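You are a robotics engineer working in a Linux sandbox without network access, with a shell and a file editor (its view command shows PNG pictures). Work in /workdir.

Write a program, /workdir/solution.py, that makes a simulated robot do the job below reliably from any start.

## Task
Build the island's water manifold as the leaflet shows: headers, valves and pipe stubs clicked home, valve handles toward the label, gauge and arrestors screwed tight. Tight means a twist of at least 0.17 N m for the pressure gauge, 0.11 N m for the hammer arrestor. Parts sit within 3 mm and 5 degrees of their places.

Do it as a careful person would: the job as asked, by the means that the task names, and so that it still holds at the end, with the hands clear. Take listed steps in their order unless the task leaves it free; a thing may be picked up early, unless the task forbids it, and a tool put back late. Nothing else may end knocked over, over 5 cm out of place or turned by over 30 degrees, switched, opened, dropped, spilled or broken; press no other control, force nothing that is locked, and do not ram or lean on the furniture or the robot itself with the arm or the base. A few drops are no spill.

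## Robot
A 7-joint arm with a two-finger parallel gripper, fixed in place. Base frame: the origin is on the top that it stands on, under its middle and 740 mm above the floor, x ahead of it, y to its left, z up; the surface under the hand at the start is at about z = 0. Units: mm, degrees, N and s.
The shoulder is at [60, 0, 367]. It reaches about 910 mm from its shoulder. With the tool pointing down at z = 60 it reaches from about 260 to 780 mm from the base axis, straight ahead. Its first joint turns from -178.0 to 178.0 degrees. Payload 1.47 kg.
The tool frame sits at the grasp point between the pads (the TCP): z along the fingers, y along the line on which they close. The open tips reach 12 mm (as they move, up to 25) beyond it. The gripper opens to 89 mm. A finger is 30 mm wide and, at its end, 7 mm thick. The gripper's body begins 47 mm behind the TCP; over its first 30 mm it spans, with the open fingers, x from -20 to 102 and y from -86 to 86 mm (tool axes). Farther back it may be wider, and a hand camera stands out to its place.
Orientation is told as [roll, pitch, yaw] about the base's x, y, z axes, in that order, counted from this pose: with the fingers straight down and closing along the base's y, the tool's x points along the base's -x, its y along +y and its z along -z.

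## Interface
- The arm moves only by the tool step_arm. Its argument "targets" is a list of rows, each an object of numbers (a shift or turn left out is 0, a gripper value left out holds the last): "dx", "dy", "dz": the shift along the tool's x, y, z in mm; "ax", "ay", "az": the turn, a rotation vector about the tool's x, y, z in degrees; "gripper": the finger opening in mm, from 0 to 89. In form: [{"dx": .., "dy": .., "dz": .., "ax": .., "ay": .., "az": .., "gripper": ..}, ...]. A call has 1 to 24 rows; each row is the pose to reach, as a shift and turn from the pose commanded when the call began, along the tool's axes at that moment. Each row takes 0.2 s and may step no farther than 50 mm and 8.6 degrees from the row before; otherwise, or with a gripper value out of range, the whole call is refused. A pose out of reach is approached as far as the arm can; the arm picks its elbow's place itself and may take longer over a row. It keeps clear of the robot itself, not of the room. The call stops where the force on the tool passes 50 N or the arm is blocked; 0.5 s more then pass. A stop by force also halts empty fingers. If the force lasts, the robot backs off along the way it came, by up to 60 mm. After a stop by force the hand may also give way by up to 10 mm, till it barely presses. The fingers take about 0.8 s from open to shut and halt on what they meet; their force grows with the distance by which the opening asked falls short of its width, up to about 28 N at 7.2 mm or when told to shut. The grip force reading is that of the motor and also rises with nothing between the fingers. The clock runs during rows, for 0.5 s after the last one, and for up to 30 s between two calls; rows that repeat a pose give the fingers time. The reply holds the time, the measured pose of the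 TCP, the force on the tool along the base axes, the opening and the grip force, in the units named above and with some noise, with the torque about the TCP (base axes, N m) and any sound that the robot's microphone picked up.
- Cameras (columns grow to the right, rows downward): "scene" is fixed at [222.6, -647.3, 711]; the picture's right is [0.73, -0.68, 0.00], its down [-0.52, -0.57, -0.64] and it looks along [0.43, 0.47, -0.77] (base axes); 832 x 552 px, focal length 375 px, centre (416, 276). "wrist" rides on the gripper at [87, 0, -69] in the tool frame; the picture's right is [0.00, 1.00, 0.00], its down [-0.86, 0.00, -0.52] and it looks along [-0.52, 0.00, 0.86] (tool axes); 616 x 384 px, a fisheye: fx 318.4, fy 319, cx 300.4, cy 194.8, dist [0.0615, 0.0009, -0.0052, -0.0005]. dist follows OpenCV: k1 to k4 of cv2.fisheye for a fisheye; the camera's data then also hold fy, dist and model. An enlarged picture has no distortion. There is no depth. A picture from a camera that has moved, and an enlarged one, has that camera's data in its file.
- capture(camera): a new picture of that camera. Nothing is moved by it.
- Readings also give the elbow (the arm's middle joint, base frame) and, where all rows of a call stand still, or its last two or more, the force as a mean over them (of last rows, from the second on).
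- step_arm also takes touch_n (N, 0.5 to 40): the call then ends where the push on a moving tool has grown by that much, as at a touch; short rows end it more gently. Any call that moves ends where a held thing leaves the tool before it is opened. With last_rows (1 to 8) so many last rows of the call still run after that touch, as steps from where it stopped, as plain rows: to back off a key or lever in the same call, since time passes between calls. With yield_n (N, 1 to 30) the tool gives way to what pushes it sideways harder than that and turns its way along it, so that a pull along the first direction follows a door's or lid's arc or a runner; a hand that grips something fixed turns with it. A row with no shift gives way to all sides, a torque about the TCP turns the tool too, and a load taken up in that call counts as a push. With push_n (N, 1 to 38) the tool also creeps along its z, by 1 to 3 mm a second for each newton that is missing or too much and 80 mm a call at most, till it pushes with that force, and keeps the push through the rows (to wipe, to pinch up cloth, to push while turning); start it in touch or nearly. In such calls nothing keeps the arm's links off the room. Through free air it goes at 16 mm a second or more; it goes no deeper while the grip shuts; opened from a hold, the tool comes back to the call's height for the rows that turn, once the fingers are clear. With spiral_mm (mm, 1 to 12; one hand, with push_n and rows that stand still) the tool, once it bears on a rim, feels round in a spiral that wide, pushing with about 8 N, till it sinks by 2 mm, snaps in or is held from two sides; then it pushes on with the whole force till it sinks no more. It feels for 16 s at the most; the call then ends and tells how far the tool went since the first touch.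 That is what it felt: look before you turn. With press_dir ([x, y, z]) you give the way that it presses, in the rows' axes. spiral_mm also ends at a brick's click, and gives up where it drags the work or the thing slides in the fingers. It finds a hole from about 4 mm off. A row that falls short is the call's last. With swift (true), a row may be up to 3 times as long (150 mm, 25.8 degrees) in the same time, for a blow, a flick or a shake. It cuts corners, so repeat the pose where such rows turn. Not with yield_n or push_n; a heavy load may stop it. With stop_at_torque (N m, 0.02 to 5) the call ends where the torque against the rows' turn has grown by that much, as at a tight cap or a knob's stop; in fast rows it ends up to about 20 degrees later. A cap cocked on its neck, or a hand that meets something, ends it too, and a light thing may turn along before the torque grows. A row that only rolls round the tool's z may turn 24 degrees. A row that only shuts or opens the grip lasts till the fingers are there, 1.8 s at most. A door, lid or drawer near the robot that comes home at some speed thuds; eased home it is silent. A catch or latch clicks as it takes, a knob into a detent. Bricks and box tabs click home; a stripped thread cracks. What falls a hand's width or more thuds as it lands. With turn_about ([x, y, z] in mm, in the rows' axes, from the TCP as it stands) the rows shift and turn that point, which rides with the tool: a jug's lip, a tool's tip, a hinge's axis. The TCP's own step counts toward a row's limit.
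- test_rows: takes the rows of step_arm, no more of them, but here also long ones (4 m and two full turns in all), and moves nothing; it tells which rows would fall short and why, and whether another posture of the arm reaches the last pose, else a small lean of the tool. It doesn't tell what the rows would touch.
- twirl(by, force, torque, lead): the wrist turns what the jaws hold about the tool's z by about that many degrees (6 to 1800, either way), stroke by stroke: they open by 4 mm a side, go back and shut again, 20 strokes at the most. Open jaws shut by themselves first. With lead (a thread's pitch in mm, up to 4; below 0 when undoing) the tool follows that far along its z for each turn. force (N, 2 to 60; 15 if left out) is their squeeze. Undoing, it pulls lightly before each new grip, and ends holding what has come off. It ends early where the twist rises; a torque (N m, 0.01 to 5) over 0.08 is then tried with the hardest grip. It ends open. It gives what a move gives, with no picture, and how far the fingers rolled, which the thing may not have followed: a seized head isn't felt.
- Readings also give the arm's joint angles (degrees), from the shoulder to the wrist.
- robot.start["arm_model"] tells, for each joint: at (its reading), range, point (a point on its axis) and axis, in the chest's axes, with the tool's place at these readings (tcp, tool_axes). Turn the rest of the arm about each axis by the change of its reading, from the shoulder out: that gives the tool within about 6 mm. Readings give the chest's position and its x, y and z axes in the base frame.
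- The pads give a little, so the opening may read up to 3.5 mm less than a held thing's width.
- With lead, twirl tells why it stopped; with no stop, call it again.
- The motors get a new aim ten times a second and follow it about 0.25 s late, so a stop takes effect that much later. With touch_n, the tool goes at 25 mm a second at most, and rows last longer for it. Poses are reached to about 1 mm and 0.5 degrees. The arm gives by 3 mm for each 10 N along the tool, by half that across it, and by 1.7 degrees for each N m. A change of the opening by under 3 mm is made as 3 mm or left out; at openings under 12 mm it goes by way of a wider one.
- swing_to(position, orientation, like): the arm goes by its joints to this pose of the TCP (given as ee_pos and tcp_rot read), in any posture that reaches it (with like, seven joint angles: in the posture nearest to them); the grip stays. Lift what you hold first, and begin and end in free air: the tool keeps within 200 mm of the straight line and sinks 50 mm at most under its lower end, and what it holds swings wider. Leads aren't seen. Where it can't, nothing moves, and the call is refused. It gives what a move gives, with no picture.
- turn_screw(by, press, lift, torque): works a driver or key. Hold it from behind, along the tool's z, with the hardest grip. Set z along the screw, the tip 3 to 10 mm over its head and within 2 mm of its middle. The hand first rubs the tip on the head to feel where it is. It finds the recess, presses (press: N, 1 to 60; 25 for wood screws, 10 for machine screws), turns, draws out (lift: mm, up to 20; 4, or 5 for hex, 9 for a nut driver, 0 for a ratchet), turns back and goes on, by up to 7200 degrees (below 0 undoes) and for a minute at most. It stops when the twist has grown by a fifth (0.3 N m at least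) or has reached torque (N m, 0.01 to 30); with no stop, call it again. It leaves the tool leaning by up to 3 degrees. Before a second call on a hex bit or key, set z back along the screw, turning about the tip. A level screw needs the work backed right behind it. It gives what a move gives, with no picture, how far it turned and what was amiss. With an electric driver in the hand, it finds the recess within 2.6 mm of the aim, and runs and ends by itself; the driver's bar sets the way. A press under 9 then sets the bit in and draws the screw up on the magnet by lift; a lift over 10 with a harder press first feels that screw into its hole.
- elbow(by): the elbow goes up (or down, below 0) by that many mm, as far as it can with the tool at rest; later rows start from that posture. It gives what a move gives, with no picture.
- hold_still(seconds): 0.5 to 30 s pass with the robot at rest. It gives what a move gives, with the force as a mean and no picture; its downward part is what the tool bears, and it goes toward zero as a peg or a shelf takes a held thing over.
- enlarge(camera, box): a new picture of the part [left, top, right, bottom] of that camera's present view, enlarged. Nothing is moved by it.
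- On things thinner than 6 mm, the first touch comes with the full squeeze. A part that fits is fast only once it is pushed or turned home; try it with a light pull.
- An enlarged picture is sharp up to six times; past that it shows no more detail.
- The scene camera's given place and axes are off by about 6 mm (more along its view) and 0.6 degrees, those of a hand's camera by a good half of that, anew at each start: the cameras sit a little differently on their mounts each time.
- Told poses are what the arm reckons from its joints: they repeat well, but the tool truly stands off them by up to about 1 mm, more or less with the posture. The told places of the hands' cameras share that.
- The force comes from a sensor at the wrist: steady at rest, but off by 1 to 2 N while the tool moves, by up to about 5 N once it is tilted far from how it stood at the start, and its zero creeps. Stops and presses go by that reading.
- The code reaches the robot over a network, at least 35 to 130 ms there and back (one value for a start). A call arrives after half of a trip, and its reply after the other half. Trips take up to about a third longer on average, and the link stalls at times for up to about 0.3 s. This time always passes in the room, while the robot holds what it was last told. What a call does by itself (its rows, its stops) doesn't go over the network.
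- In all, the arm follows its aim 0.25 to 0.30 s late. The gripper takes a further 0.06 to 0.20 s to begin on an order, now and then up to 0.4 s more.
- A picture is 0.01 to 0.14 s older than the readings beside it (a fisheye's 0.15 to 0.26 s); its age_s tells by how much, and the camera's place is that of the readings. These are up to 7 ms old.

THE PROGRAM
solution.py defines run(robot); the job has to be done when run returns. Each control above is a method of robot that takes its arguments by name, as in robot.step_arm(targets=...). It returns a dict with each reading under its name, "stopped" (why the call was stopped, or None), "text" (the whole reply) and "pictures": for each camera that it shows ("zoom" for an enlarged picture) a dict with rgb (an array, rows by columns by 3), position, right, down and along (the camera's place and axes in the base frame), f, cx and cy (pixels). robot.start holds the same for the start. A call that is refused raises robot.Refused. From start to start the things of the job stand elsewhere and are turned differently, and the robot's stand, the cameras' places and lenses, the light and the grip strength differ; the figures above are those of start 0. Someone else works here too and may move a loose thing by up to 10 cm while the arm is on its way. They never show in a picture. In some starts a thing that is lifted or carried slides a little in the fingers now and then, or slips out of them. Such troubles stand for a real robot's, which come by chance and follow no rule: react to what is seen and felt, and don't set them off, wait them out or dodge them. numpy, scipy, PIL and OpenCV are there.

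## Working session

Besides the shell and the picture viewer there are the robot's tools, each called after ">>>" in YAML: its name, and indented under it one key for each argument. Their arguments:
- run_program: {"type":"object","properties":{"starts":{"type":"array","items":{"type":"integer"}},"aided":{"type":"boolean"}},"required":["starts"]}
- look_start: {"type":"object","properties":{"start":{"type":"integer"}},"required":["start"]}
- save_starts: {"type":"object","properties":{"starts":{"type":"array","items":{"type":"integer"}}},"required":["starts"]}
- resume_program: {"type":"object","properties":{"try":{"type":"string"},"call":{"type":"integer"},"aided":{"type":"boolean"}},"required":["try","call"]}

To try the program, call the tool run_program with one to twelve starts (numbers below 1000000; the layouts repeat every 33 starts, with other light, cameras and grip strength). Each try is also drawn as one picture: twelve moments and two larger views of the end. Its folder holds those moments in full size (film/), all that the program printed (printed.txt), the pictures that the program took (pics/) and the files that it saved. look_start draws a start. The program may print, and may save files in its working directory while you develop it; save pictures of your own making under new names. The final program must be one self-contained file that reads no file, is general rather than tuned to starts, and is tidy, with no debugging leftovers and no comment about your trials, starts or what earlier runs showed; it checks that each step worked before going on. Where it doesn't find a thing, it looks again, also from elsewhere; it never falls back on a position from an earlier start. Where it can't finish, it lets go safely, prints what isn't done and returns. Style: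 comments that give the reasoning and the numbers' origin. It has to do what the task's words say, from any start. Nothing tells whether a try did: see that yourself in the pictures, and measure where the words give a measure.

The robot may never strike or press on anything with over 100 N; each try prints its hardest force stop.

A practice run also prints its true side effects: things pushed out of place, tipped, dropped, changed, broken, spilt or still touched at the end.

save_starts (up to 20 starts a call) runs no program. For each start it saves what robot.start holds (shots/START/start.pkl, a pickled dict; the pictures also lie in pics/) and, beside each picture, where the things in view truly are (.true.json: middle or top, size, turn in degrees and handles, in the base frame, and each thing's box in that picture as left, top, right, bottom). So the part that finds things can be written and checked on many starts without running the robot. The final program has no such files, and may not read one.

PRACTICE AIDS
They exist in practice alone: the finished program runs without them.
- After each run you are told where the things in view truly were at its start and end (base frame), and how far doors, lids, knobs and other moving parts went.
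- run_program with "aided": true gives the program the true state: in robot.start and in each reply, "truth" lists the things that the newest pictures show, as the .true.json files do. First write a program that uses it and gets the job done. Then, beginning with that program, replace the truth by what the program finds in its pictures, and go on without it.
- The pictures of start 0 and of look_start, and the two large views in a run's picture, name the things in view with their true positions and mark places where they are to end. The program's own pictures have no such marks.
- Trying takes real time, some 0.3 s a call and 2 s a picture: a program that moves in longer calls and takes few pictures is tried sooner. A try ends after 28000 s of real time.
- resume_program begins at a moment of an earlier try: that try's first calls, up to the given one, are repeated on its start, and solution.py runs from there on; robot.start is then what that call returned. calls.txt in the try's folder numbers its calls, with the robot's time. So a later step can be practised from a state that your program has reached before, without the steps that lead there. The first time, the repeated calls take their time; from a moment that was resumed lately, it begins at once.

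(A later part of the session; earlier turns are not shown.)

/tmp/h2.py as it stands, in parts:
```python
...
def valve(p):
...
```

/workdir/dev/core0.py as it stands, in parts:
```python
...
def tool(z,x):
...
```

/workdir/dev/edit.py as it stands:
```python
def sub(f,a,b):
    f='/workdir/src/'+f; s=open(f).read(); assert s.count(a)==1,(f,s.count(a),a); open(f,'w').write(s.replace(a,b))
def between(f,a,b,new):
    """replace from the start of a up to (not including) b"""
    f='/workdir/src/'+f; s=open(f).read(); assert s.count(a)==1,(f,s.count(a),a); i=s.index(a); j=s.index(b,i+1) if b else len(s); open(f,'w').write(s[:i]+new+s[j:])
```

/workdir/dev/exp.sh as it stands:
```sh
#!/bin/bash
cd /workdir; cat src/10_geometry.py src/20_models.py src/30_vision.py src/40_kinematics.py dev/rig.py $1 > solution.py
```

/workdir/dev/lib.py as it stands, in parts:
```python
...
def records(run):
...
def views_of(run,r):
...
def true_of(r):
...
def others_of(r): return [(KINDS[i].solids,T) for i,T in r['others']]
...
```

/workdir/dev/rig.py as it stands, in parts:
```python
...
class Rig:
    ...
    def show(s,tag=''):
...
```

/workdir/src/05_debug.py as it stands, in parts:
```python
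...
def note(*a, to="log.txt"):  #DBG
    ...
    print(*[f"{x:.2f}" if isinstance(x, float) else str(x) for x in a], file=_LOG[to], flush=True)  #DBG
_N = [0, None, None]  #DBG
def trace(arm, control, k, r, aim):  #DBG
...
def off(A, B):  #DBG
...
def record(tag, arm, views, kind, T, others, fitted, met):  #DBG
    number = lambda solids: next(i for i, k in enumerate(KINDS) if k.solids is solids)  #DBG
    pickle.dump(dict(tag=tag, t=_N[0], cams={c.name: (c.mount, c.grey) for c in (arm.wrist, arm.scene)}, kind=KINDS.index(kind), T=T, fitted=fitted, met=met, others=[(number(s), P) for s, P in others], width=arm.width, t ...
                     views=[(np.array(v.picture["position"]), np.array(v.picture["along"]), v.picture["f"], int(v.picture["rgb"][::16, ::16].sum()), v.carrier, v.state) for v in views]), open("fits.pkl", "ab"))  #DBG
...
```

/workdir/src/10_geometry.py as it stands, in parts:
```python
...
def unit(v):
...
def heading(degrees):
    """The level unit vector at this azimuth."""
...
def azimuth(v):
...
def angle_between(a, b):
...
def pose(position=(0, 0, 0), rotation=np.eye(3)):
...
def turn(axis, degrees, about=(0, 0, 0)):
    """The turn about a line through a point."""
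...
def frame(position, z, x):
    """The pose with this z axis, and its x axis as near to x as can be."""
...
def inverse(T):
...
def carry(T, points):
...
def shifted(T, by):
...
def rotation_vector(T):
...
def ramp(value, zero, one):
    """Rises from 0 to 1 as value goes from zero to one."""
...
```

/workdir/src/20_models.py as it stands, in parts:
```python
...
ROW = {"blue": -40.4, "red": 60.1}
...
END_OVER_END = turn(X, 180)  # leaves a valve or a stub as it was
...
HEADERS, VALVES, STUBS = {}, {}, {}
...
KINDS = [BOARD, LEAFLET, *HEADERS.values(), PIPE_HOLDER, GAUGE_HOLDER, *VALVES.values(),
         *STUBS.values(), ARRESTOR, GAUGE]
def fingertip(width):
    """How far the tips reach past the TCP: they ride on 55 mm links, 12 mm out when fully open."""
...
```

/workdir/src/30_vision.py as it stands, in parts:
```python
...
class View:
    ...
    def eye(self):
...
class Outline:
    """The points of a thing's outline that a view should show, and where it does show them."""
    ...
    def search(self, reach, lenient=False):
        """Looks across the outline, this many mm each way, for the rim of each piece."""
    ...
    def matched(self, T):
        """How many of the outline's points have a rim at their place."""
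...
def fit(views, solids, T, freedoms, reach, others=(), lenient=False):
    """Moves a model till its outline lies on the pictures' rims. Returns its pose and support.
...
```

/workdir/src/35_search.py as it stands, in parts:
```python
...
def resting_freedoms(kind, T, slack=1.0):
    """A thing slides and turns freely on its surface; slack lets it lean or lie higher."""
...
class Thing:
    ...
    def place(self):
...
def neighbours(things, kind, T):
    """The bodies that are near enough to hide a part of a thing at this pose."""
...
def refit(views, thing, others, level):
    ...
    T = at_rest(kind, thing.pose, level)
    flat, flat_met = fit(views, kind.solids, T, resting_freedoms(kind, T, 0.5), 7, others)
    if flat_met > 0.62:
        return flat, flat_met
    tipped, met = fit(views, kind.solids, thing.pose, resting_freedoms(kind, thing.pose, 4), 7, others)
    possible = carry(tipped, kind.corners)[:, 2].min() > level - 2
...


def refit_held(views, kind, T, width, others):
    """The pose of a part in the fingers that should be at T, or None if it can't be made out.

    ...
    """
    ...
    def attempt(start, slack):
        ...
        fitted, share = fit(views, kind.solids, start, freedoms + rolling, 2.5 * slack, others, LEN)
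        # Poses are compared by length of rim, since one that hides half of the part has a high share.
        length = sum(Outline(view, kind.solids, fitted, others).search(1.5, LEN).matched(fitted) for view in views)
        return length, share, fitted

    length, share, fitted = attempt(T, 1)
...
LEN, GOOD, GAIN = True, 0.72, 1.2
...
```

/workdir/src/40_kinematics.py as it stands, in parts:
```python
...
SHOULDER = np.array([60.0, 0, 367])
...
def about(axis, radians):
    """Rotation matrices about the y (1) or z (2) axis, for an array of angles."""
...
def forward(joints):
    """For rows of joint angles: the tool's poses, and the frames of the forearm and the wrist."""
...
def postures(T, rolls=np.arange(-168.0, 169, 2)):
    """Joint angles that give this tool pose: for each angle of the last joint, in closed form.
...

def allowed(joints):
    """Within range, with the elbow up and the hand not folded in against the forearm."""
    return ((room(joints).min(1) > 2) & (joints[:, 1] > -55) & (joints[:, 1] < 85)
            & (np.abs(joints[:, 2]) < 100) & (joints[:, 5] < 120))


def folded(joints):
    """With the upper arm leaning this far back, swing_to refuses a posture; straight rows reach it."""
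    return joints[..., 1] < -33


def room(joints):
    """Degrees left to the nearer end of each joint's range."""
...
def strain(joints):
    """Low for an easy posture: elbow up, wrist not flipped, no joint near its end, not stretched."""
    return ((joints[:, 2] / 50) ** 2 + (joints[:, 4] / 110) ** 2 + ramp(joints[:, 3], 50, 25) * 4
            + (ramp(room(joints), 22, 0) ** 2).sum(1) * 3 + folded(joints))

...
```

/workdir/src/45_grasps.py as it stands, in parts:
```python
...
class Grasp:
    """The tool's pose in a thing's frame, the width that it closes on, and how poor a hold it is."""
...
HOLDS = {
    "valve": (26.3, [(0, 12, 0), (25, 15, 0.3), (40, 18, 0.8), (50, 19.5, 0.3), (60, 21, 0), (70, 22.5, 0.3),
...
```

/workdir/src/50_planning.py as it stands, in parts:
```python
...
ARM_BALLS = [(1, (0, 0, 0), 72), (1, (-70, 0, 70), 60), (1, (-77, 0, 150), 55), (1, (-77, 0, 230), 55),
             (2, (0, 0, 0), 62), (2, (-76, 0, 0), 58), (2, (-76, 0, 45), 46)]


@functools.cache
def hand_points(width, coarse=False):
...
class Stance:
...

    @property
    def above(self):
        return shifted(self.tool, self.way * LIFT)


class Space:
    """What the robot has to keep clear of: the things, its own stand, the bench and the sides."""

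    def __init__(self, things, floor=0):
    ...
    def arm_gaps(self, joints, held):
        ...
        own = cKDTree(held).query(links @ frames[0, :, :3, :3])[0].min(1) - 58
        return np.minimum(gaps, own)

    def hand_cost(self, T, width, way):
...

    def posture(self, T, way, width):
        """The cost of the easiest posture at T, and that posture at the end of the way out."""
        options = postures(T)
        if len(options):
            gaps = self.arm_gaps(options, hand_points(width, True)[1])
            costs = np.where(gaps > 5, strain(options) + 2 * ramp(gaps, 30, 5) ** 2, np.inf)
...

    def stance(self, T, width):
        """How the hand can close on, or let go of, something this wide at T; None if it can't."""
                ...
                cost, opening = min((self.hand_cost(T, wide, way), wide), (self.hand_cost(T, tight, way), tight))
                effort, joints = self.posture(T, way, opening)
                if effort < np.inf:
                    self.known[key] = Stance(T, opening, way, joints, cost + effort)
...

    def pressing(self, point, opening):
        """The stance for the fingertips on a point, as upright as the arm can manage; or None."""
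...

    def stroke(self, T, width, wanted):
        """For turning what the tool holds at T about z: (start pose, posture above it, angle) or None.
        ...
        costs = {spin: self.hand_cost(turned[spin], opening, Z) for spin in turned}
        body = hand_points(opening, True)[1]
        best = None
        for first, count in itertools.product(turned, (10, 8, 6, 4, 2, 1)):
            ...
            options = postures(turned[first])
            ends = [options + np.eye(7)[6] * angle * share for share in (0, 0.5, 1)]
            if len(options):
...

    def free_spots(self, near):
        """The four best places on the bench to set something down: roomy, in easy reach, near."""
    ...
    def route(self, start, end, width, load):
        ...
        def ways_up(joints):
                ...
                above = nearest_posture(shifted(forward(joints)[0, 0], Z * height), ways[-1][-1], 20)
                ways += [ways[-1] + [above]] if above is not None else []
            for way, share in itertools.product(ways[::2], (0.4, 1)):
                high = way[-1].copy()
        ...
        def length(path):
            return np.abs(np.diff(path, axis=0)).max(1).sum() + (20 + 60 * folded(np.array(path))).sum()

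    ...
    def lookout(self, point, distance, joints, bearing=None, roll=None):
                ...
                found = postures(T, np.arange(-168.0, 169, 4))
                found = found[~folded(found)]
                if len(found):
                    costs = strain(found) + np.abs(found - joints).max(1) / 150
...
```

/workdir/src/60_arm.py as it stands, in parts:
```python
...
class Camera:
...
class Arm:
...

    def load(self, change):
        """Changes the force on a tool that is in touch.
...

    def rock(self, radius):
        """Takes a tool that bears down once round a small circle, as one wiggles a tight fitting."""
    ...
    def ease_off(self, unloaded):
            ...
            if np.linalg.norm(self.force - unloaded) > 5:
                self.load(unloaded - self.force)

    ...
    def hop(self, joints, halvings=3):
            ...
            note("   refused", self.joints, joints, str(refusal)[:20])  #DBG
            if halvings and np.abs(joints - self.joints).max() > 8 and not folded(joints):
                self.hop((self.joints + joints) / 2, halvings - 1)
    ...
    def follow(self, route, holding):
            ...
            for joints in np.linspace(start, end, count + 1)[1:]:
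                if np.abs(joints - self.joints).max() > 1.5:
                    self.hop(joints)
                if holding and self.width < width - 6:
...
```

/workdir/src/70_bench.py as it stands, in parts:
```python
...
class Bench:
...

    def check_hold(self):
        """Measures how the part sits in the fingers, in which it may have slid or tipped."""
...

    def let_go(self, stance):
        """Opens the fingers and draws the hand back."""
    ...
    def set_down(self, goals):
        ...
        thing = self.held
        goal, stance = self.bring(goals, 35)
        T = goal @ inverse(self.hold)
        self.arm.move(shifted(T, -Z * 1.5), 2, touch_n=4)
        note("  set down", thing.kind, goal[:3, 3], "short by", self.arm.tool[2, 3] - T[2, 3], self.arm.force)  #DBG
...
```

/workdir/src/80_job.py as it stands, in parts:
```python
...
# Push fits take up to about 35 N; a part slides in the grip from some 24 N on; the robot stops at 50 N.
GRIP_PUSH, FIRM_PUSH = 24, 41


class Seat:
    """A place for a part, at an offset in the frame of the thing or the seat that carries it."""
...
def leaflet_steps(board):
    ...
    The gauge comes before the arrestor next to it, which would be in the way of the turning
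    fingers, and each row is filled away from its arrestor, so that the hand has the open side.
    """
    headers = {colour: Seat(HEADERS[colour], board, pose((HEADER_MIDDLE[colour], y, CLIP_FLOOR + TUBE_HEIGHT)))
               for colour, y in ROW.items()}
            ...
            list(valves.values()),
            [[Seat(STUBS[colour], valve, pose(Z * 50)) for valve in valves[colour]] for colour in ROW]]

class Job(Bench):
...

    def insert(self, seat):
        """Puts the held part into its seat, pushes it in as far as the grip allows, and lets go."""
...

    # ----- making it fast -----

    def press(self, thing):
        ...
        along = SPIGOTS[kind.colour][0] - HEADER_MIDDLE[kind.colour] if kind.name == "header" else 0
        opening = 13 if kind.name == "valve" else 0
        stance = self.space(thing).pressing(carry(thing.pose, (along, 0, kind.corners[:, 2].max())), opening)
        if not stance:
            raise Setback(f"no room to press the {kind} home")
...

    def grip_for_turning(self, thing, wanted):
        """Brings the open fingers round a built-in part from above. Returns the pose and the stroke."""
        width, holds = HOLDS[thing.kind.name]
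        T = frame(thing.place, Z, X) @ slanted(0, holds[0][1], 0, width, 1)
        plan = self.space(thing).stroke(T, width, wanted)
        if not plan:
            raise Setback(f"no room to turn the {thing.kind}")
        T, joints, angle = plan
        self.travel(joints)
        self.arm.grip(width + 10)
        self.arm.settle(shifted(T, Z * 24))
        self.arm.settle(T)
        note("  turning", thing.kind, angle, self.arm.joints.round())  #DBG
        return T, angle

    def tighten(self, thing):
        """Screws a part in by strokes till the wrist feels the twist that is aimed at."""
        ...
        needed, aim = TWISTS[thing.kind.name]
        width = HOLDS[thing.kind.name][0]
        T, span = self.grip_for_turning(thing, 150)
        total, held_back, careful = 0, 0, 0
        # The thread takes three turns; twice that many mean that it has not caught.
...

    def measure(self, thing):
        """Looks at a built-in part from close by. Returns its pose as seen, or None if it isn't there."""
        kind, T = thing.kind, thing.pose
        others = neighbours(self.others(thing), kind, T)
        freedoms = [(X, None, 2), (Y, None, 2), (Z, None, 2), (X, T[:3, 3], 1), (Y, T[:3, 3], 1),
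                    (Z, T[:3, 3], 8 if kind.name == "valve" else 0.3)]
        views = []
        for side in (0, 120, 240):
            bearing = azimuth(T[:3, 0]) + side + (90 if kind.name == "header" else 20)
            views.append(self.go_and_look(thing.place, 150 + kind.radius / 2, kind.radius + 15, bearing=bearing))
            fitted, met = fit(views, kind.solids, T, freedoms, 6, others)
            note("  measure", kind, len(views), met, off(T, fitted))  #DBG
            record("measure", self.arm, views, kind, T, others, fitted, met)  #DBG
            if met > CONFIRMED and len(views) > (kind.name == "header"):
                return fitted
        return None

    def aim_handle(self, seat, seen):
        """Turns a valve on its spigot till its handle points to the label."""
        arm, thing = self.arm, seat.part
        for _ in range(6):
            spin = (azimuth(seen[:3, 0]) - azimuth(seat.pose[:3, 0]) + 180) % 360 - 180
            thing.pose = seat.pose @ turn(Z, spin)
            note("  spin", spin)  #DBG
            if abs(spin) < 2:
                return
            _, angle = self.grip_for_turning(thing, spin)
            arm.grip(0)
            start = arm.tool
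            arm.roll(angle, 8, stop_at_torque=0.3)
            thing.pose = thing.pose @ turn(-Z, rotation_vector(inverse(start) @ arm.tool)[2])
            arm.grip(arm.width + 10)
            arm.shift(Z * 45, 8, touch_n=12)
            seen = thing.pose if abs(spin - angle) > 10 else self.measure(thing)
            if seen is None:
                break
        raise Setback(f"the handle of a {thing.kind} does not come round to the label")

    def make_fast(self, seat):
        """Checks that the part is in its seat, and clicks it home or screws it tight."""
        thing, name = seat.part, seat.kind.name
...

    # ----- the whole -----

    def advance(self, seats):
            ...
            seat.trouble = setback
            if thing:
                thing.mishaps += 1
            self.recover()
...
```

```bash
cd /workdir && export OMP_NUM_THREADS=1 OPENBLAS_NUM_THREADS=1 && cat > /tmp/sh.py <<'E'
from lib import *
import re
ok=[];bad=[]
for f in glob.glob('/workdir/runs/03*/trace.txt'):
    for l in open(f):
        m=re.search(r' q \[([^\]]*)\]',l)
        if m: ok.append([float(x) for x in m.group(1).split()])
for f in glob.glob('/workdir/runs/03*/log.txt'):
    for l in open(f):
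        m=re.search(r'refused \[([^\]]*)\] \[([^\]]*)\] (.*)',l)
        if m: bad.append([float(x) for x in m.group(2).split()])
def D(q):
    q=np.array(q); fr=forward(q)
    c=np.stack([fr[k,:,:3,:3]@ce+fr[k,:,:3,3] for k,ce,_ in ARM_BALLS],1)
    out=[]
    for s in (1,-1):
        p=SHOULDER+about(2,np.radians(q[:,0]))@np.array([0,80*s,0])
        d=np.linalg.norm(c-p[:,None],axis=2)
        out+= [d[:,2:5].min(1),d[:,5:].min(1)]
    return np.array(out).T
a=D(ok); print(len(ok),'min ok',np.sort(a,0)[[0,5,20,60]])
b=np.array(bad); b=b[b[:,1]>-33]; d=D(b)
for q,x in sorted(zip(b.tolist(),d.tolist()),key=lambda e:min(e[1][0]-128,e[1][1]-82,e[1][2]-128,e[1][3]-82))[:14]: print(np.round(q),np.round(x))
E
dev/py /tmp/sh.py; grep -h -e ' insert' -e spiralled runs/032*/log.txt | cut -c1-130 | head -60
```

```text
7090 min ok [[127.9  90.9  67.2  90.7]
 [140.4  91.9 101.9  92.3]
 [150.2  92.4 114.6  94.1]
 [156.   93.  158.3  98.8]]
[-147.   36.   75.  171.  -50.   19.  109.] [112. 166. 255. 322.]
[-147.   36.   75.  171.  -50.   19.  109.] [112. 166. 255. 322.]
[-147.   36.   75.  171.  -50.   19.  109.] [112. 166. 255. 322.]
[-147.   36.   75.  171.  -50.   19.  109.] [112. 166. 255. 322.]
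[-147.   36.   75.  171.  -50.   19.  109.] [112. 166. 255. 322.]
[-147.   36.   75.  171.  -50.   19.  109.] [112. 166. 255. 322.]
[-147.   36.   75.  171.  -50.   19.  109.] [112. 166. 255. 322.]
[-147.   36.   75.  171.  -50.   19.  109.] [112. 166. 255. 322.]
[-147.   36.   75.  171.  -50.   19.  109.] [112. 166. 255. 322.]
[ -64.  -32.   38.  160. -154.  -49.   73.] [195. 115. 280. 233.]
[ -64.  -32.   38.  160. -154.  -49.   73.] [195. 115. 280. 233.]
[ -64.  -32.   38.  160. -154.  -49.   73.] [195. 115. 280. 233.]
[ -43.  -31.   39.  160. -154.  -49.   64.] [196. 116. 282. 236.]
[ -43.  -31.   39.  160. -154.  -49.   64.] [196. 116. 282. 236.]
  insert red header of 21 F [ 0.1  0.2 -0.2] d=[-0.2 -0.2 13.2] r=[-0.  -0.3 -0.1] tilt 0.22
  insert blue header of 21 F [0.7 0.1 0. ] d=[ 0.1 -0.  12.9] r=[-0.1 -0.1  0.1] tilt 20.08
  insert arrestor of 8 F [-0.3 -0.5  1.1] d=[ 0.1 -0.5  2.7] r=[-0.1 -0.2  0.3] tilt 60.22
  insert red valve of 20 F [-1.5 -1.1  0.5] d=[-0.  -0.2 14.7] r=[-0.3  0.2 -0.1] tilt 69.46
  insert red valve of 20 F [ 0.1 -0.4  0.9] d=[ 0.8 -0.9 17. ] r=[-0.2 -0.1 -0.2] tilt 70.34
  spiralled F [ 1.1 -0.4  7.3] d=[-1.8 -1.5  3.3] r=[ 1.6 -1.3 -2.1]
  insert red stub of 20 F [ 0.1  0.3 -0.2] d=[ 0.3 -0.5  4.5] r=[0.1 0.1 0.1] tilt 19.74
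  insert red stub of 20 F [-0.4 -0.1  0.1] d=[0.3 0.1 4.1] r=[-0.   0.   0.2] tilt 0.01
  insert red header of 21 F [0.2 0.1 0.1] d=[-0.1 -0.1 13.4] r=[-0.2  0.1  0.2] tilt 19.77
  insert blue header of 21 F [-0.  -0.2  0.1] d=[-0.1 -0.3 14. ] r=[-0.1 -0.  -0.1] tilt 20.04
  insert gauge of 8 F [-0.1 -0.7  0.8] d=[ 0.1 -0.8  6.1] r=[-0.  -0.   0.2] tilt 18.10
  spiralled F [ 0.5 -0.7  7.4] d=[ 0.  -0.9  2. ] r=[ 0.3 -0.5  0.1]
  insert arrestor of 8 F [-0.6  0.1  0. ] d=[ 0.6 -0.6  5.5] r=[-0.1  0.1  0.1] tilt 50.49
  spiralled F [-0.4 -1.2  7. ] d=[ 0.5 -1.   0.9] r=[-1.3  1.   2.2]
  insert arrestor of 8 F [0.  0.3 1. ] d=[ 0.2 -0.4  1.2] r=[-0.1  0.1  0. ] tilt 70.52
  insert red valve of 20 F [-1.6 -1.5  0.8] d=[ 0.4 -0.4 14.4] r=[-0.   0.2  0.3] tilt 60.14
  insert red valve of 20 F [-0.5 -0.7  1.8] d=[ 0.2 -0.6 14.5] r=[ 0.   0.3 -0.1] tilt 59.80
  insert blue valve of 20 F [-0.1 -0.2  0.4] d=[ 0.2 -0.4 14.1] r=[-0.  -0.1  0.2] tilt 70.01
  insert blue valve of 20 F [-0.1  0.1  0.4] d=[ 0.2  0.1 14.1] r=[-0.1  0.2  0.1] tilt 59.91
  insert blue valve of 20 F [-0.3  0.2  0.2] d=[-0.2 -0.3 18.3] r=[0.1 0.2 0.1] tilt 69.73
  spiralled F [-0.4 -1.6  6.5] d=[-0.3 -0.8  6.9] r=[1.7 0.2 1.6]
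  insert blue stub of 20 F [ 0.  -0.4 -0.1] d=[ 0.8 -0.2  4.3] r=[ 0.   0.2 -0.1] tilt 34.97
  insert blue stub of 20 F [ 0.  -0.3  0.2] d=[ 0.3 -0.4 17.7] r=[ 0.  -0.1  0. ] tilt 35.81
  spiralled F [-0.4 -1.   7.1] d=[-0.4 -1.   0.4] r=[-0.  -0.3 -0.8]
  insert blue stub of 20 F [-0.3  0.2 -0.5] d=[-0.6  0.3  4.4] r=[ 0.2 -0.1 -0. ] tilt 34.89
  insert red stub of 20 F [ 0.1 -0.7  0. ] d=[ 0.5 -0.3  4.3] r=[ 0. -0. -0.] tilt 19.91
  insert red stub of 20 F [-0.1 -0.5  0.2] d=[ 0.3 -0.   3.6] r=[ 0.1 -0.1 -0.1] tilt 20.07
  insert blue header of 21 F [-0.4  0.5  0.1] d=[-0.1  0.4 12.7] r=[ 0.1  0.1 -0.1] tilt 11.25
  insert red header of 21 F [ 0.1 -0.   0.2] d=[-0.   0.2 13.4] r=[-0.2 -0.  -0.2] tilt 2.36
  insert gauge of 8 F [-0.7  0.6  0.8] d=[-0.4 -0.1  4.7] r=[ 0.2 -0.1  0.1] tilt 32.37
  spiralled F [-1.4  1.4  7.4] d=[-1.5 -1.7 -0.3] r=[0.8 0.7 0.2]
  insert arrestor of 8 F [-1.7 -2.3  0.8] d=[-0.9 -1.2  0.6] r=[ 0.1  0.2 -0.1] tilt 49.83
  insert blue valve of 20 F [0.1 0.1 0.2] d=[ 0.  -0.2 14.3] r=[ 0.  -0.2  0.1] tilt 59.34
  insert blue valve of 20 F [-0.2 -0.5  0.8] d=[-0.1 -0.2 14. ] r=[-0.1 -0.1  0.2] tilt 59.55
  insert blue valve of 20 F [ 0.7 -2.2  1.1] d=[-0.5  0.1 15. ] r=[-0.4 -0.1 -0.3] tilt 59.84
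  insert blue stub of 20 F [ 0.2 -0.2 -0. ] d=[-0.2 -1.5 17.3] r=[ 0.  -0.2  0. ] tilt 20.07
  spiralled F [-0.9 -1.1  7.1] d=[-0.4 -1.3 -0.2] r=[-0.2 -0.3 -0.8]
  insert blue stub of 20 F [-0.1  0.2 -0.2] d=[-0.2 -0.3  4.2] r=[ 0.1 -0.  -0.2] tilt 0.89
  insert blue stub of 20 F [ 0.5 -0.6  0.9] d=[-0.3 -0.1 19.4] r=[-0.1 -0.1 -0.1] tilt 1.04
  spiralled F [ 0.9 -0.5  8.1] d=[-4.2 -0.1 17.7] r=[-0.5 -0.7 -1.4]
  insert blue stub of 20 F [ 0.  -0.5  0.4] d=[-0.2 -0.3  3.9] r=[0.  0.  0.1] tilt 0.04
  insert blue header of 21 F [-0.4  0.2 -0.3] d=[-0.5 -0.1 13.3] r=[-0.1 -0.1 -0. ] tilt 19.55
  insert red header of 21 F [-0.6 -0.2  0.2] d=[-0.3 -0.1 17. ] r=[-0.3 -0.   0. ] tilt 0.60
  spiralled F [-1.2 -0.6  7.2] d=[-0.  -2.1  0.2] r=[ 0.8 -0.2  1.5]
  insert gauge of 8 F [0.2 0.  1.1] d=[ 0.4 -0.2  5.4] r=[ 0.  -0.1  0.1] tilt 35.02
  spiralled F [ 0.2 -0.7  7.2] d=[0.5 0.2 1.5] r=[-0.8 -0.6 -2.1]
  insert arrestor of 8 F [-0.3  0.1  0. ] d=[-0.4 -0.7  4.9] r=[ 0.1 -0.1  0.1] tilt 60.19
  spiralled F [-0.9 -1.2  7.4] d=[ 0.6 -0.9  1. ] r=[-0.9  0.4 -1.1]
  insert arrestor of 8 F [-0.6 -3.   1.7] d=[-0.5 -1.4  0.5] r=[-0.2  0.1 -0. ] tilt 50.24
  insert blue valve of 20 F [ 0.7 -0.3  0. ] d=[ 0.4 -0.1 14.4] r=[-0.   0.2  0.1] tilt 69.79
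  insert blue valve of 20 F [-0.2 -0.8  0.6] d=[ 0.1 -0.9 18.4] r=[-0.1 -0.1  0.2] tilt 70.23
  spiralled F [-0.2 -1.7  5.4] d=[ 0.8 -2.   5.4] r=[0.5 1.7 0.7]
  insert blue valve of 20 F [-0.6  0.1 -0.3] d=[ 0.4 -0.3 14.6] r=[-0.  -0.1 -0.2] tilt 60.02
  insert red valve of 20 F [ 0.2 -0.5 -0.1] d=[ 0.2 -0.1 14.1] r=[-0.   0.   0.3] tilt 60.30
  insert red valve of 20 F [-0.5 -0.6  0.3] d=[-0.5 -0.3 13.9] r=[-0.1  0.   0.1] tilt 60.40
  insert blue stub of 20 F [ 0.4 -0.2 -0.3] d=[-0.3  0.2  4.3] r=[-0.2 -0.  -0. ] tilt 20.50
  insert blue stub of 20 F [-0.2 -0.5  0.8] d=[ 0.6 -0.2 17.7] r=[0.1 0.2 0.1] tilt 19.95
  spiralled F [-0.1 -0.3  7.3] d=[ 1.5 -1.2  0.2] r=[0.4 0.2 0.2]
  insert blue stub of 20 F [-0.2  0.4  0. ] d=[ 0.4 -0.1  3.9] r=[ 0.1 -0.1 -0.2] tilt 0.04
  insert red stub of 20 F [ 0.4  0.1 -0.1] d=[-0.  -0.   3.5] r=[ 0.2 -0.2 -0.1] tilt 0.17
```

```bash
cd /workdir && cat > /tmp/e1.py <<'E'
from edit import *
# ---- 1. postures
between('40_kinematics.py','def allowed(joints):','def room(joints):','''def allowed(joints):
    """Within range, with the elbow up and the hand not folded in against the forearm.

    swing_to refuses a posture in which the upper arm leans back by more than some 35 degrees.
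    """
    return ((room(joints).min(1) > 2) & (joints[:, 1] > -33) & (joints[:, 1] < 85)
            & (np.abs(joints[:, 2]) < 100) & (joints[:, 5] < 120))


''')
sub('40_kinematics.py',' * 3 + folded(joints))',' * 3 + ramp(joints[:, 1], -25, -33))')
sub('50_planning.py','''             (2, (0, 0, 0), 62), (2, (-76, 0, 0), 58), (2, (-76, 0, 45), 46)]
''','''             (2, (0, 0, 0), 62), (2, (-76, 0, 0), 58), (2, (-76, 0, 45), 46)]
# The two ends of the shoulder's housing, and how near to them the robot lets the last five balls come.
HOUSING, HOUSING_ROOM = np.array([(0, 80, 0), (0, -65, 0)]), np.array([128, 128, 128, 82, 82])
''')
sub('50_planning.py','''        return np.minimum(gaps, own)
''','''        ends = SHOULDER + HOUSING @ about(2, -np.radians(np.atleast_2d(joints)[:, 0]))
        housing = np.linalg.norm(centres[:, None, 2:] - ends[:, :, None], axis=3) - HOUSING_ROOM
        return np.min([gaps, own, housing.min((1, 2))], axis=0)

    def efforts(self, joints, width):
        """For rows of joint angles: the cost of their strain and of lack of room; inf if they won't do."""
        gaps = self.arm_gaps(joints, hand_points(width, True)[1])
        return np.where(allowed(joints) & (gaps > 5), strain(joints) + 2 * ramp(gaps, 30, 5) ** 2, np.inf)

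    def way_in(self, options, efforts, above, width):
        """Of postures at a thing, the cheapest that follows on from one at the pose above. Its cost and that one."""
        higher = postures(above) if np.isfinite(efforts).any() else []
        if len(higher):
            apart = np.abs(higher[:, None] - options).max(2)
            costs = np.maximum(self.efforts(higher, width), efforts[apart.argmin(1)]) + apart.min(1) / 100
            costs[apart.min(1) > 45] = np.inf
            return costs.min(), higher[costs.argmin()]
        return np.inf, None
''')
between('50_planning.py','    def posture(self, T, way, width):','    def stance(self, T, width):','')
sub('50_planning.py','''                effort, joints = self.posture(T, way, opening)
''','''                options = postures(T)
                effort, joints = self.way_in(options, self.efforts(options, opening), shifted(T, way * LIFT), opening)
''')
sub('50_planning.py','''        gaps = self.arm_gaps(joints, hand_points(width, True)[1])
        return np.where''','''        gaps = self.arm_gaps(joints, hand_points(width, True)[1]) if len(joints) else np.zeros(0)
        return np.where''')
between('50_planning.py','    def pressing(self, point, opening):','    def stroke(self, T, width, wanted):','''    def pressing(self, point, opening, tilts, mishaps):
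        """The stance for the fingertips on a point, at one of these (tilt, cost) pairs; or None."""
        best, stir = (np.inf, None), np.random.default_rng(mishaps)
        for tilt, cost in tilts:
            for side, roll in itertools.product(range(0, 360 if tilt else 1, 60), range(0, 360, 30)):
                tip = pose(point) @ turn(heading(side), tilt) @ frame((0, 0, 0), -Z, heading(roll))
                own = cost + min(mishaps, 2) * 2 * stir.random()
                stance = self.stance(tip @ pose(-Z * fingertip(opening)), opening - 6) if own < best[0] else None
                if stance and own + stance.cost < best[0]:
                    best = (own + stance.cost, stance)
        return best[1]

''')
sub('50_planning.py','''        body = hand_points(opening, True)[1]
''','')
between('50_planning.py','''            ends = [options + np.eye(7)[6] * angle * share''','''    def free_spots(self, near):''','''            efforts = np.max([self.efforts(options + np.eye(7)[6] * angle * share, opening)
                              for share in (0, 0.5, 1)], axis=0)
            effort, above = self.way_in(options, efforts, shifted(turned[first], Z * 45), opening)
            if cost + effort < (best[0] if best else np.inf):
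                best = (cost + effort, turned[first], above, angle)
        return best and best[1:]

    def swivel(self, thing, angle):
        """For turning a built-in valve about z by a grip on its cuff: the stance, or None."""
        best = (np.inf, None)
        for grasp in grasps(thing.kind, thing.pose, thing.mishaps):
            if grasp.cost > best[0] - 0.5:
                break
            stances = []
            for spin in np.linspace(0, angle, int(abs(angle) / 8) + 2):
                stances.append(self.stance(turn(Z, spin, thing.place) @ thing.pose @ grasp.pose, grasp.width))
                if not stances[-1] or np.abs(stances[-1].joints - stances[0].joints).max() > 60 + abs(angle):
                    break
            else:
                cost = grasp.cost + max(stance.cost for stance in stances)
                if cost < best[0] and leaves_room(thing.kind, grasp):
                    best = (cost, stances[0])
        return best[1]

''')
sub('50_planning.py','''                ways += [ways[-1] + [above]] if above is not None else []
            for way, share in itertools.product(ways[::2], (0.4, 1)):''','''                if above is not None:
                    above[1] = max(above[1], -32)
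                    ways += [ways[-1] + [above]] if allowed(above[None])[0] else []
            for way, share in itertools.product(ways[::2], (0.4, 1)):''')
sub('50_planning.py',' + (20 + 60 * folded(np.array(path))).sum()',' + 20 * len(path)')
sub('50_planning.py','''                found = found[~folded(found)]
''','')
sub('60_arm.py',' > 8 and not folded(joints):',' > 8 and allowed((self.joints + joints)[None] / 2)[0]:')
sub('60_arm.py','''                if np.abs(joints - self.joints).max() > 1.5:
                    self.hop(joints)''','''                if np.abs(joints - self.joints).max() > 1.5 and joints[1] > -34:
                    self.hop(joints)''')
# ---- 2. bearing down
between('60_arm.py','    def load(self, change):','    def rock(self, radius):','''    def load(self, change, bend):
        """Changes the force on a tool that is in touch, and offsets the bending by this much push.

        The arm gives by 0.3 mm/N along the tool and half that across it. A push down also bends
        it away from the shoulder, by a measured 0.12 mm/N.
        """
        axes, outward = self.tool[:3, :3], unit((self.tool[:3, 3] - SHOULDER) * (1, 1, 0))
        self.shift(-axes @ ((0.15, 0.15, 0.3) * (axes.T @ change)) - 0.12 * bend * outward, 1.5)

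    def bear_down(self, unloaded, limit, lowest):
        """Pushes straight down ever harder, till a snap, this force or this height of the tool.

        The tool gives way to what pushes it aside, so it follows a chamfer into its hole.
        """
        snaps, held, bent = self.snaps, 0, 0
        for _ in range(18):
            push = self.force - unloaded
            note("  push", push, "over lowest", self.tool[2, 3] - lowest, self.tool[:2, 3], to="fits.txt")  #DBG
            held += push[2] > limit - 4
            if self.snaps > snaps or held > 2 or self.tool[2, 3] < lowest:
                break
            more = min(8, limit - push[2])
            expected = push[2] + more * (push[2] > 2)
            self.load(np.r_[-0.8 * push[:2], more], expected - bent)
            bent = expected
            if self.stopped:
                break

''')
sub('60_arm.py','self.load(unloaded - self.force)','self.load(unloaded - self.force, unloaded[2] - self.force[2])')
E
dev/py /tmp/e1.py && cat dev/plan0.py && cat dev/holds.py dev/show.py
```

```text
from lib import *
import time
def header_goal(B,c): return B@pose([HEADER_MIDDLE[c],ROW[c],24])
def steps(B):
    out=[(HEADERS[c],header_goal(B,c)) for c in ('blue','red')]
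    out+=[(GAUGE,B@pose([PORTS['blue'][0],ROW['blue'],24+22+25.5])),(ARRESTOR,B@pose([PORTS['blue'][1],ROW['blue'],24+22+49])),(ARRESTOR,B@pose([PORTS['red'][0],ROW['red'],24+22+49]))]
    out+=[(VALVES[c],B@pose([x,ROW[c],75])@turn(Z,-90)) for c in ROW for x in SPIGOTS[c]]
    out+=[(STUBS[c],B@pose([x,ROW[c],125])) for c in ROW for x in SPIGOTS[c]]
    return out
def goals(kind,G):
    if kind.name=='header': return [(0,G)]
    ends=(UPRIGHT,END_OVER_END) if kind.name in('valve','stub') else (UPRIGHT,)
    return [((2.5 if kind.name=='valve' and s else 0),G@turn(Z,s)@e) for s in range(0,360,20) for e in ends]
tilt=lambda T:angle_between(T[:3,2],-Z)
for r in sys.argv[1:]:
    things=layout(r)
    B=things[0].pose; out=[]; t0=time.time()
    for kind,G in steps(B):
        if kind.name=='stub': break
        res=[]
        for t in things:
            if t.kind is kind and not t.built:
                S=Space([o for o in things if o is not t]); b=S.transfer(kind,t.pose,goals(kind,G)); res.append((b[0] if b else 99,t,b,S))
                if b and b[0]<2.5: break
        if not res: out.append(f'{kind}:none'); continue
        c,t,b,S=min(res,key=lambda e:e[0])
        if b:
            put=S.put(b[1],goals(kind,G),b[2].joints); sl=np.degrees(np.arccos(abs(b[1].pose[2,2])))
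            out.append(f"{kind.name[0]}{c:.1f}/{sl:.0f}"+('F' if abs(put[2].joints[4])>120 else '')+('s' if kind.name=='valve' and angle_between(b[3][:3,0],G[:3,0])>1 else ''))
            w=S.way_out(t,b[2].tool,b[1].width)
            if w is None or len(w): out.append(f'out{w}')
            t1=time.time(); R=S.route(b[2].joints,put[2].joints,b[1].width,carry(inverse(b[1].pose),kind.points[::4])); out[-1]+=f'r{len(R) if R else None}'+(f'({time.time()-t1:.0f}s)' if time.time()-t1>2 else '')
        else:
            t1=time.time(); L=S.layovers(t,goals(kind,G)); b=S.transfer(kind,t.pose,L)
            out.append(f'[{kind} {t.place[:2].round()} '+(f'{b[0]:.1f} w{b[1].width} tilt {tilt(b[2].tool):.0f}->{tilt(b[3]@b[1].pose):.0f} at {b[3][:3,3].round()}' if b else 'NONE')+f' {time.time()-t1:.0f}s]')
        t.pose,t.built=G,True
    print(r,B[:2,3].round(),' '.join(out),f'{time.time()-t0:.0f}s',flush=True)
from lib import *
for run in sys.argv[1:]:
    for r in records(run):
        if r['tag']!='hold': continue
        k=KINDS[r['kind']]; t=true_of(r); F=r['fitted']
        if t is None: print(run,r['t'],k,'no truth'); continue
        c=np.array(t['centre']); a=box_middle(k,r['T'])-c; b=box_middle(k,F)-c if F is not None else np.full(3,99.)
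        tl=lambda T: min(angle_between(T[:3,2],Z),angle_between(T[:3,2],-Z)); tt=min(t['tilt'],180-t['tilt'])
        flag=np.linalg.norm(a)>1.8 or np.linalg.norm(b)>1.8 or tt>2
        if flag or 'ALL' in os.environ: print(run[4:],r['t'],k,'nom',a.round(1),'fit',b.round(1),'tilt true',tt,'fit',None if F is None else tl(F).round(1))
from lib import *
# show.py RUN:t ... -> /tmp/a.png, fitted overlays of each view
ims=[]
for a in sys.argv[1:]:
    run,t=a.split(':'); r=min(records(run),key=lambda r:abs(r['t']-float(t))+(0 if r['tag']==os.environ.get('TAG',r['tag']) else 1e4)); k=KINDS[r['kind']]
    for v in views_of(run,r)[:int(os.environ.get('N',2))]:
        T=r['fitted'] if r['fitted'] is not None and 'NOM' not in os.environ else r['T']
        im=cv2.resize(overlay(v,k.solids,T,others_of(r)),(400,400),interpolation=cv2.INTER_AREA); cv2.putText(im,f"{run} {r['t']}",(3,12),0,.45,(255,255,0)); ims.append(im)
while len(ims)%4: ims.append(0*ims[0])
Image.fromarray(np.vstack([np.hstack(ims[i:i+4]) for i in range(0,len(ims),4)])).save('/tmp/a.png')
```

```bash
cd /workdir && cat > /tmp/e2.py <<'E'
from edit import *
# ---- vision of built-in parts
sub('35_search.py','''    flat, flat_met = fit(views, kind.solids, T, resting_freedoms(kind, T, 0.5), 7, others)
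    if flat_met > 0.62:
        return flat, flat_met
''','''    flat, flat_met = fit(views, kind.solids, T, resting_freedoms(kind, T, 0.5), 7, others)
    if flat_met > 0.62 and abs(T[2, 3] - thing.place[2]) < 3:
        return flat, flat_met
''')
sub('35_search.py','''def refit_held(views''','''def rim_length(views, solids, T, others, lenient=False):
    """How much of the outline the views show. Unlike the share, it doesn't favour a pose that hides much."""
    return sum(Outline(view, solids, T, others).search(1.5, lenient).matched(T) for view in views)


def refit_built(views, kind, T, others):
    """The pose and support of a part that should be at T, in its seat."""
    middle = T[:3, 3]
    freedoms = [(X, None, 2), (Y, None, 2), (Z, None, 2), (X, middle, 1), (Y, middle, 1), (Z, middle, 0.3)]
    if kind.name == "header":
        # One that has missed its clips lies on their lips, somewhat along them.
        fits = [fit(views, kind.solids, T @ pose(shift), freedoms, 6, others) for shift in ((0, 0, 0), (-7, 0, 6), (7, 0, 6))]
        return max(fits, key=lambda entry: entry[1])
    if kind.name != "valve":
        return fit(views, kind.solids, T, freedoms, 6, others)
    # The handle is small beside the body, and may point anywhere, so it is sought by itself.
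    body, handle = kind.solids[:3], kind.solids[3:]
    fitted, met = fit(views, body, T, freedoms, 6, others + [(handle, T)])
    others = others + [(body, fitted)]
    fitted = max((fitted @ turn(Z, spin) for spin in range(-180, 180, 5)),
                 key=lambda turned: rim_length(views, handle, turned, others))
    fitted, handle_met = fit(views, handle, fitted, [(fitted[:3, 2], fitted[:3, 3], 5), (Z, None, 0.3)], 2.5, others)
    return fitted, min(met, handle_met)


def refit_held(views''')
sub('35_search.py','''        # Poses are compared by length of rim, since one that hides half of the part has a high share.
        length = sum(Outline(view, kind.solids, fitted, others).search(1.5, LEN).matched(fitted) for view in views)
        return length, share, fitted
''','''        return rim_length(views, kind.solids, fitted, others, LEN), share, fitted
''')
# ---- hovering
between('70_bench.py','    def check_hold(self):','    def let_go(self, stance):','''    def sight(self, base, point):
        """How far a fixed thing lies off its supposed place near this point, as the hand now sees it.

        The arm's reckoning is off by up to 1 mm, and differently in each posture.
        """
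        self.held.pose = self.arm.tool @ self.hold
        view = self.arm.look(point, np.clip(0.6 * base.kind.radius, 45, 200))
        others = neighbours(self.others(base), base.kind, base.pose)
        fitted, met = fit([view], base.kind.solids, base.pose, [(X, None, 1.2), (Y, None, 1.2), (Z, None, 0.3)], 4, others)
        note("  sight", base.kind, met, off(base.pose, fitted))  #DBG
        record("sight", self.arm, [view], base.kind, base.pose, others, fitted, met)  #DBG
        return (fitted - base.pose)[:3, 3] * (met > CONFIRMED)

    def check_hold(self, drift):
        """Measures how the part sits in the fingers, in which it may have slid or tipped."""
        self.still_held()
        arm, kind = self.arm, self.held.kind
        middle = carry(arm.tool, self.hold[:3, 3])
        views = [arm.look(middle, min(kind.radius + 12, 110))]
        _N[1] = _N[2]  #DBG
        if self.scene_usable:
            views.append(arm.look_from_afar(middle, kind.radius + 20))
            views[1].pose = shifted(views[1].pose, drift)  # it was calibrated on the board
        _N[2] = (_N[1] or []) + (_N[2] or []); _N[3] = drift  #DBG
        T = arm.tool @ self.hold
        others = neighbours(self.others(self.held), kind, T)
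        fitted = refit_held(views, kind, T, arm.width, others)
        record("hold", arm, views, kind, T, others, fitted, 0)  #DBG
        if fitted is None:
            raise Setback(f"the {kind} can't be made out in the fingers")
        self.hold = inverse(arm.tool) @ fitted

    def bring(self, goals, height, base):
        """Carries the held part to this height over the best goal, which lies on the base, if any.

        Returns that goal, the stance, and the pose of the tool that takes the part there.
        """
        width, drift = self.arm.width, np.zeros(3)
        for looked in (False, True):
            self.still_held()
            put = self.space().put(Grasp(inverse(self.hold), round(width), 0), goals, self.arm.joints)
            if put is None:
                raise Setback(f"the {self.held.kind} can't be put there as it is held")
            _, goal, stance = put
            if self.arm.miss(stance.above) > 60 + LIFT * looked:
                self.travel(stance.joints)
                looked = False
            if not looked:
                self.arm.settle(shifted(stance.tool, Z * height))
                if base:
                    drift = self.sight(base, carry(goal, (0, 0, 0)) - Z * 30)
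                self.check_hold(drift)
            # The goal stays unless the part has slid so far that another is better.
            goals = [(cost - 2 * (T is goal), T) for cost, T in goals]
        return goal, stance, shifted(goal, drift) @ inverse(self.hold)

''')
sub('70_bench.py','carry(goal, (0, 0, 0)) - Z * 30','goal[:3, 3] - Z * (30 + 20 * (base.kind.name == "valve"))')
sub('70_bench.py','''        goal, stance = self.bring(goals, 35)
        T = goal @ inverse(self.hold)
''','''        goal, stance, T = self.bring(goals, 35, None)
        self.arm.settle(shifted(T, Z * 20))
''')
sub('05_debug.py','_N = [0, None, None]','_N = [0, None, None, None]')
sub('05_debug.py','truth=_N[2],','truth=_N[2], drift=_N[3], tool=arm.tool,')
# ---- the job
sub('80_job.py','''GRIP_PUSH, FIRM_PUSH = 24, 41
''','''GRIP_PUSH, FIRM_PUSH = 24, 41
# A chamfer takes a part in from about 1.4 mm off, so tries at these offsets cover 3.3 mm all round.
PECKS = [np.zeros(3)] + [2.3 * heading(bearing) for bearing in (0, 120, 240, 60, 180, 300)]
''')
sub('80_job.py','''    @property
    def pose(self):
        return (self.base.part.pose if isinstance(self.base, Seat) else self.base.pose) @ self.offset
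''','''    @property
    def bearer(self):
        return self.base.part if isinstance(self.base, Seat) else self.base

    @property
    def pose(self):
        return self.bearer.pose @ self.offset
''')
sub('80_job.py','''    fingers, and each row is filled away from its arrestor, so that the hand has the open side.
''','''    fingers, and each row is filled away from its arrestor, so that the hand has the open side.
    The near row's stubs come first: its valves can only be reached across the far row.
''')
sub('80_job.py','''[[Seat(STUBS[colour], valve, pose(Z * 50)) for valve in valves[colour]] for colour in ROW]]''','''[[Seat(STUBS[colour], valve, pose(Z * 50)) for colour in ROW for valve in valves[colour]]]]''')
between('80_job.py','    def insert(self, seat):','    # ----- making it fast -----','''    def feel_in(self, kind, T, unloaded):
        """Lowers the held part toward the tool pose T; on a rim, tries round about. True once it is in.

        It lifts between tries: dragged over a valve's rim, a stub would turn that valve.
        """
        arm = self.arm
        depth, free = FITS[kind.name]
        for aside in PECKS:
            arm.settle(shifted(T, aside + Z * (depth + 3)))
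            arm.move(shifted(T, aside + Z * (depth - free)), 1.2, touch_n=5)
            first = arm.tool  #DBG
            arm.bear_down(unloaded, 13, T[2, 3] + depth - free + 1.5)
            note("  insert", kind, "of", depth, aside[:2], "F", arm.force - unloaded, (first - T)[:3, 3], off(T, arm.tool), "tilt", angle_between(T[:3, 2], -Z))  #DBG
            self.still_held()
            if arm.tool[2, 3] - T[2, 3] < depth - 4.2:
                return True
            arm.ease_off(unloaded)
            arm.shift(Z * 4, 4)
        return False

    def insert(self, seat):
        """Puts the held part into its seat, pushes it in as far as the grip allows, and lets go."""
        arm, thing = self.arm, self.held
        depth = FITS[thing.kind.name][0]
        for _ in range(2):
            # From this high, the camera sees the part's end clear of the seat.
            goal, stance, T = self.bring(seat.goals, depth + 35, seat.bearer)
            arm.settle(shifted(T, Z * (depth + 8)))
            arm.rest()
            unloaded, snaps = arm.force, arm.snaps
            if self.feel_in(thing.kind, T, unloaded):
                break
        else:
            raise Setback(f"the {thing.kind} does not find its way in")
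        arm.bear_down(unloaded, 8 if thing.kind.name in TWISTS else GRIP_PUSH, T[2, 3] - 5)
        note("  pushed", off(T, arm.tool), arm.force - unloaded, arm.snaps - snaps)  #DBG
        if arm.snaps == snaps and arm.force[2] - unloaded[2] < 2.5:
            raise Setback(f"the {thing.kind} has gone past its seat")
        arm.ease_off(unloaded)
        self.let_go(stance)
        # It is in its seat, at whatever turn about its axis it was brought.
        thing.pose, thing.built, thing.clicked = goal, True, arm.snaps > snaps
        if goal[2, 2] < 0:
            thing.pose = goal @ END_OVER_END
        seat.part = thing

''')
sub('80_job.py','''        opening = 13 if kind.name == "valve" else 0
        stance = self.space(thing).pressing(carry(thing.pose, (along, 0, kind.corners[:, 2].max())), opening)
''','''        opening, slope = (13, 2) if kind.name == "valve" else (0, 6)
        stance = self.space(thing).pressing(carry(thing.pose, (along, 0, kind.corners[:, 2].max())), opening,
                                            [(tilt, tilt / slope) for tilt in (0, 8, 16, 24)], thing.mishaps)
''')
between('80_job.py','    def grip_for_turning(self, thing, wanted):','    def tighten(self, thing):','')
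sub('80_job.py','''        width = HOLDS[thing.kind.name][0]
        T, span = self.grip_for_turning(thing, 150)
''','''        width, holds = HOLDS[thing.kind.name]
        plan = self.space(thing).stroke(frame(thing.place, Z, X) @ slanted(0, holds[0][1], 0, width, 1), width)
        if not plan:
            raise Setback(f"no room to turn the {thing.kind}")
        T, joints, span = plan
        self.travel(joints)
        arm.grip(width + 10)
        arm.settle(shifted(T, Z * 24))
        arm.settle(T)
        note("  turning", thing.kind, span, arm.joints.round())  #DBG
''')
between('50_planning.py','    def stroke(self, T, width, wanted):','''            efforts = np.max([self.efforts(options''','''    def stroke(self, T, width):
        """For screwing in what the tool holds at T: (start pose, posture above it, angle) or None."""
        opening = round(width + 10)
        turned = {spin: T @ turn(Z, spin) for spin in range(0, 360, 15)}
        costs = {spin: self.hand_cost(turned[spin], opening, Z) for spin in turned}
        best = None
        for first, angle in itertools.product(turned, (150, 120, 90, 60, 30)):
            cost = max(costs[(first + spin) % 360] for spin in range(0, angle + 1, 15)) + (150 - angle) / 40
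            if cost >= (best[0] if best else np.inf):
                continue
            options = postures(turned[first])
''')
between('80_job.py','    def measure(self, thing):','    # ----- the whole -----','''    def measure(self, thing):
        """Looks at a built-in part from close by. Returns its pose as seen, or None if it isn't there."""
        kind, T = thing.kind, thing.pose
        others = neighbours(self.others(thing), kind, T)
        views = []
        for side in (0, 120, 240):
            bearing = azimuth(T[:3, 0]) + side + (90 if kind.name == "header" else 20)
            views.append(self.go_and_look(thing.place, 150 + kind.radius / 2, kind.radius + 15, bearing=bearing))
            fitted, met = refit_built(views, kind, T, others)
            note("  measure", kind, len(views), met, off(T, fitted))  #DBG
            record("measure", self.arm, views, kind, T, others, fitted, met)  #DBG
            # One view leaves the depth open; it will do where it shows all as expected.
            expected = np.linalg.norm((fitted - T)[:3, 3]) < 3.5 and kind.name != "header"
            if met > CONFIRMED and (expected or len(views) > 1):
                return fitted
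        return None

    def swivel(self, thing, wanted):
        """Turns a valve on its spigot by this angle, or by as much of it as the hand has room for."""
        arm, space, width = self.arm, self.space(thing), HOLDS["valve"][0]
        for angle in np.clip(wanted, [-100, -50, -20], [100, 50, 20]):
            stance = space.swivel(thing, angle)
            if stance:
                break
        else:
            raise Setback(f"no room to turn a {thing.kind}")
        self.travel(stance.joints)
        arm.grip(stance.opening)
        arm.settle(shifted(stance.tool, stance.way * 30))
        arm.settle(stance.tool)
        arm.grip(0)
        note("  swivel", angle, "tilt", angle_between(stance.tool[:3, 2], -Z), "w", arm.width, arm.force)  #DBG
        start = arm.tool
        if abs(arm.width - width) < 4:
            spins = np.linspace(0, angle, int(abs(angle) / 6) + 2)[1:]
            arm.step([inverse(arm.aim) @ turn(Z, spin, thing.place) @ arm.aim for spin in spins])
        thing.pose = thing.pose @ turn(Z, rotation_vector(arm.tool @ inverse(start))[2])
        arm.grip(stance.opening)
        arm.shift(stance.way * LIFT, 8, touch_n=12)

    def aim_handle(self, seat, seen):
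        """Turns a valve, which has just been seen, till its handle points to the label."""
        thing = seat.part
        for _ in range(7):
            if seen is None:
                break
            spin = (azimuth(seen[:3, 0]) - azimuth(seat.pose[:3, 0]) + 180) % 360 - 180
            thing.pose = seat.pose @ turn(Z, spin)
            note("  spin", spin)  #DBG
            # Half of the 5 degrees that are allowed is left for the error of the pictures.
            if abs(spin) < 2.5:
                return
            self.swivel(thing, -spin)
            seen = self.measure(thing)
        raise Setback(f"the handle of a {thing.kind} does not come round to the label")

    def make_fast(self, seat):
        """Checks that the part is in its seat, and clicks it home or screws it tight."""
        thing, name = seat.part, seat.kind.name
        if name not in TWISTS and not thing.clicked:
            thing.clicked = self.press(thing)
        seen = self.measure(thing)
        shift = None if seen is None else (seen - thing.pose)[:3, 3]
        if seen is None or np.linalg.norm(shift[:2]) > 4.5 or (abs(shift[2]) > 6 and name in TWISTS):
            if thing.clicked:
                raise Setback(f"the {thing.kind} has clicked, but does not show in its seat")
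            seat.part, thing.built = None, False
            if seen is None:
                self.forget(thing)
            else:
                thing.pose = seen
            raise Setback(f"the {thing.kind} has not stayed in its seat")
        if name in TWISTS:
            self.tighten(thing)
        elif not thing.clicked:
            raise Setback(f"the {thing.kind} does not click home")
        elif name == "header":
            # The clips fix all but its place along them.
            thing.pose = seat.pose @ pose(X * carry(inverse(seat.pose), seen[:3, 3])[0])
        elif name == "valve":
            self.aim_handle(seat, seen)
        else:
            self.aim_handle(seat.base, self.measure(seat.bearer))  # the stub may have turned its valve
        seat.done = True

''')
sub('80_job.py','''            if thing:
                thing.mishaps += 1''','''            if thing or seat.part:
                (thing or seat.part).mishaps += 1''')
E
dev/py /tmp/e2.py && python3 dev/build.py && cat > /tmp/t1.py <<'E'
from lib import *
import time
for run in ['032_start7','032_start2','032_start1','032_start3']:
    for r in records(run):
        k=KINDS[r['kind']]
        if r['tag']!='measure' or k.name not in ('valve',): continue
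        V=views_of(run,r); t0=time.time(); F,met=refit_built(V,k,r['T'],others_of(r)); t=true_of(r)
        sp=lambda T:(azimuth(T[:3,0])-t['turned']+90+180)%360-180
        print(run[4:],r['t'],len(V),'old %.1f %.2f new %.1f %.2f'%(sp(r['fitted']),r['met'],sp(F),met),'true',t['turned'],(F[:3,3]-r['T'][:3,3]).round(1),'%.1fs'%(time.time()-t0))
E
export OMP_NUM_THREADS=1 OPENBLAS_NUM_THREADS=1; dev/py /tmp/t1.py
```

```text
2419 linesTraceback (most recent call last):
  File "/tmp/t1.py", line 9, in <module>
    print(run[4:],r['t'],len(V),'old %.1f %.2f new %.1f %.2f'%(sp(r['fitted']),r['met'],sp(F),met),'true',t['turned'],(F[:3,3]-r['T'][:3,3]).round(1),'%.1fs'%(time.time()-t0))
                                                               ~~^^^^^^^^^^^^^
  File "/tmp/t1.py", line 8, in <lambda>
    sp=lambda T:(azimuth(T[:3,0])-t['turned']+90+180)%360-180
                                  ~^^^^^^^^^^
KeyError: 'turned'
```

```bash
cd /workdir && export OMP_NUM_THREADS=1 OPENBLAS_NUM_THREADS=1; dev/py -c "
from lib import *
r=[r for r in records('032_start7') if r['tag']=='measure' and KINDS[r['kind']].name=='valve'][0]; print(true_of(r))"
```

```text
{'name': 'blue valve', 'centre': [263.0, 30.0, 94.0], 'size': [28.0, 40.0, 60.0], 'yaw': -44.0, 'tilt': 2, 'foot_top_z': [63.0, 124.0]}
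```

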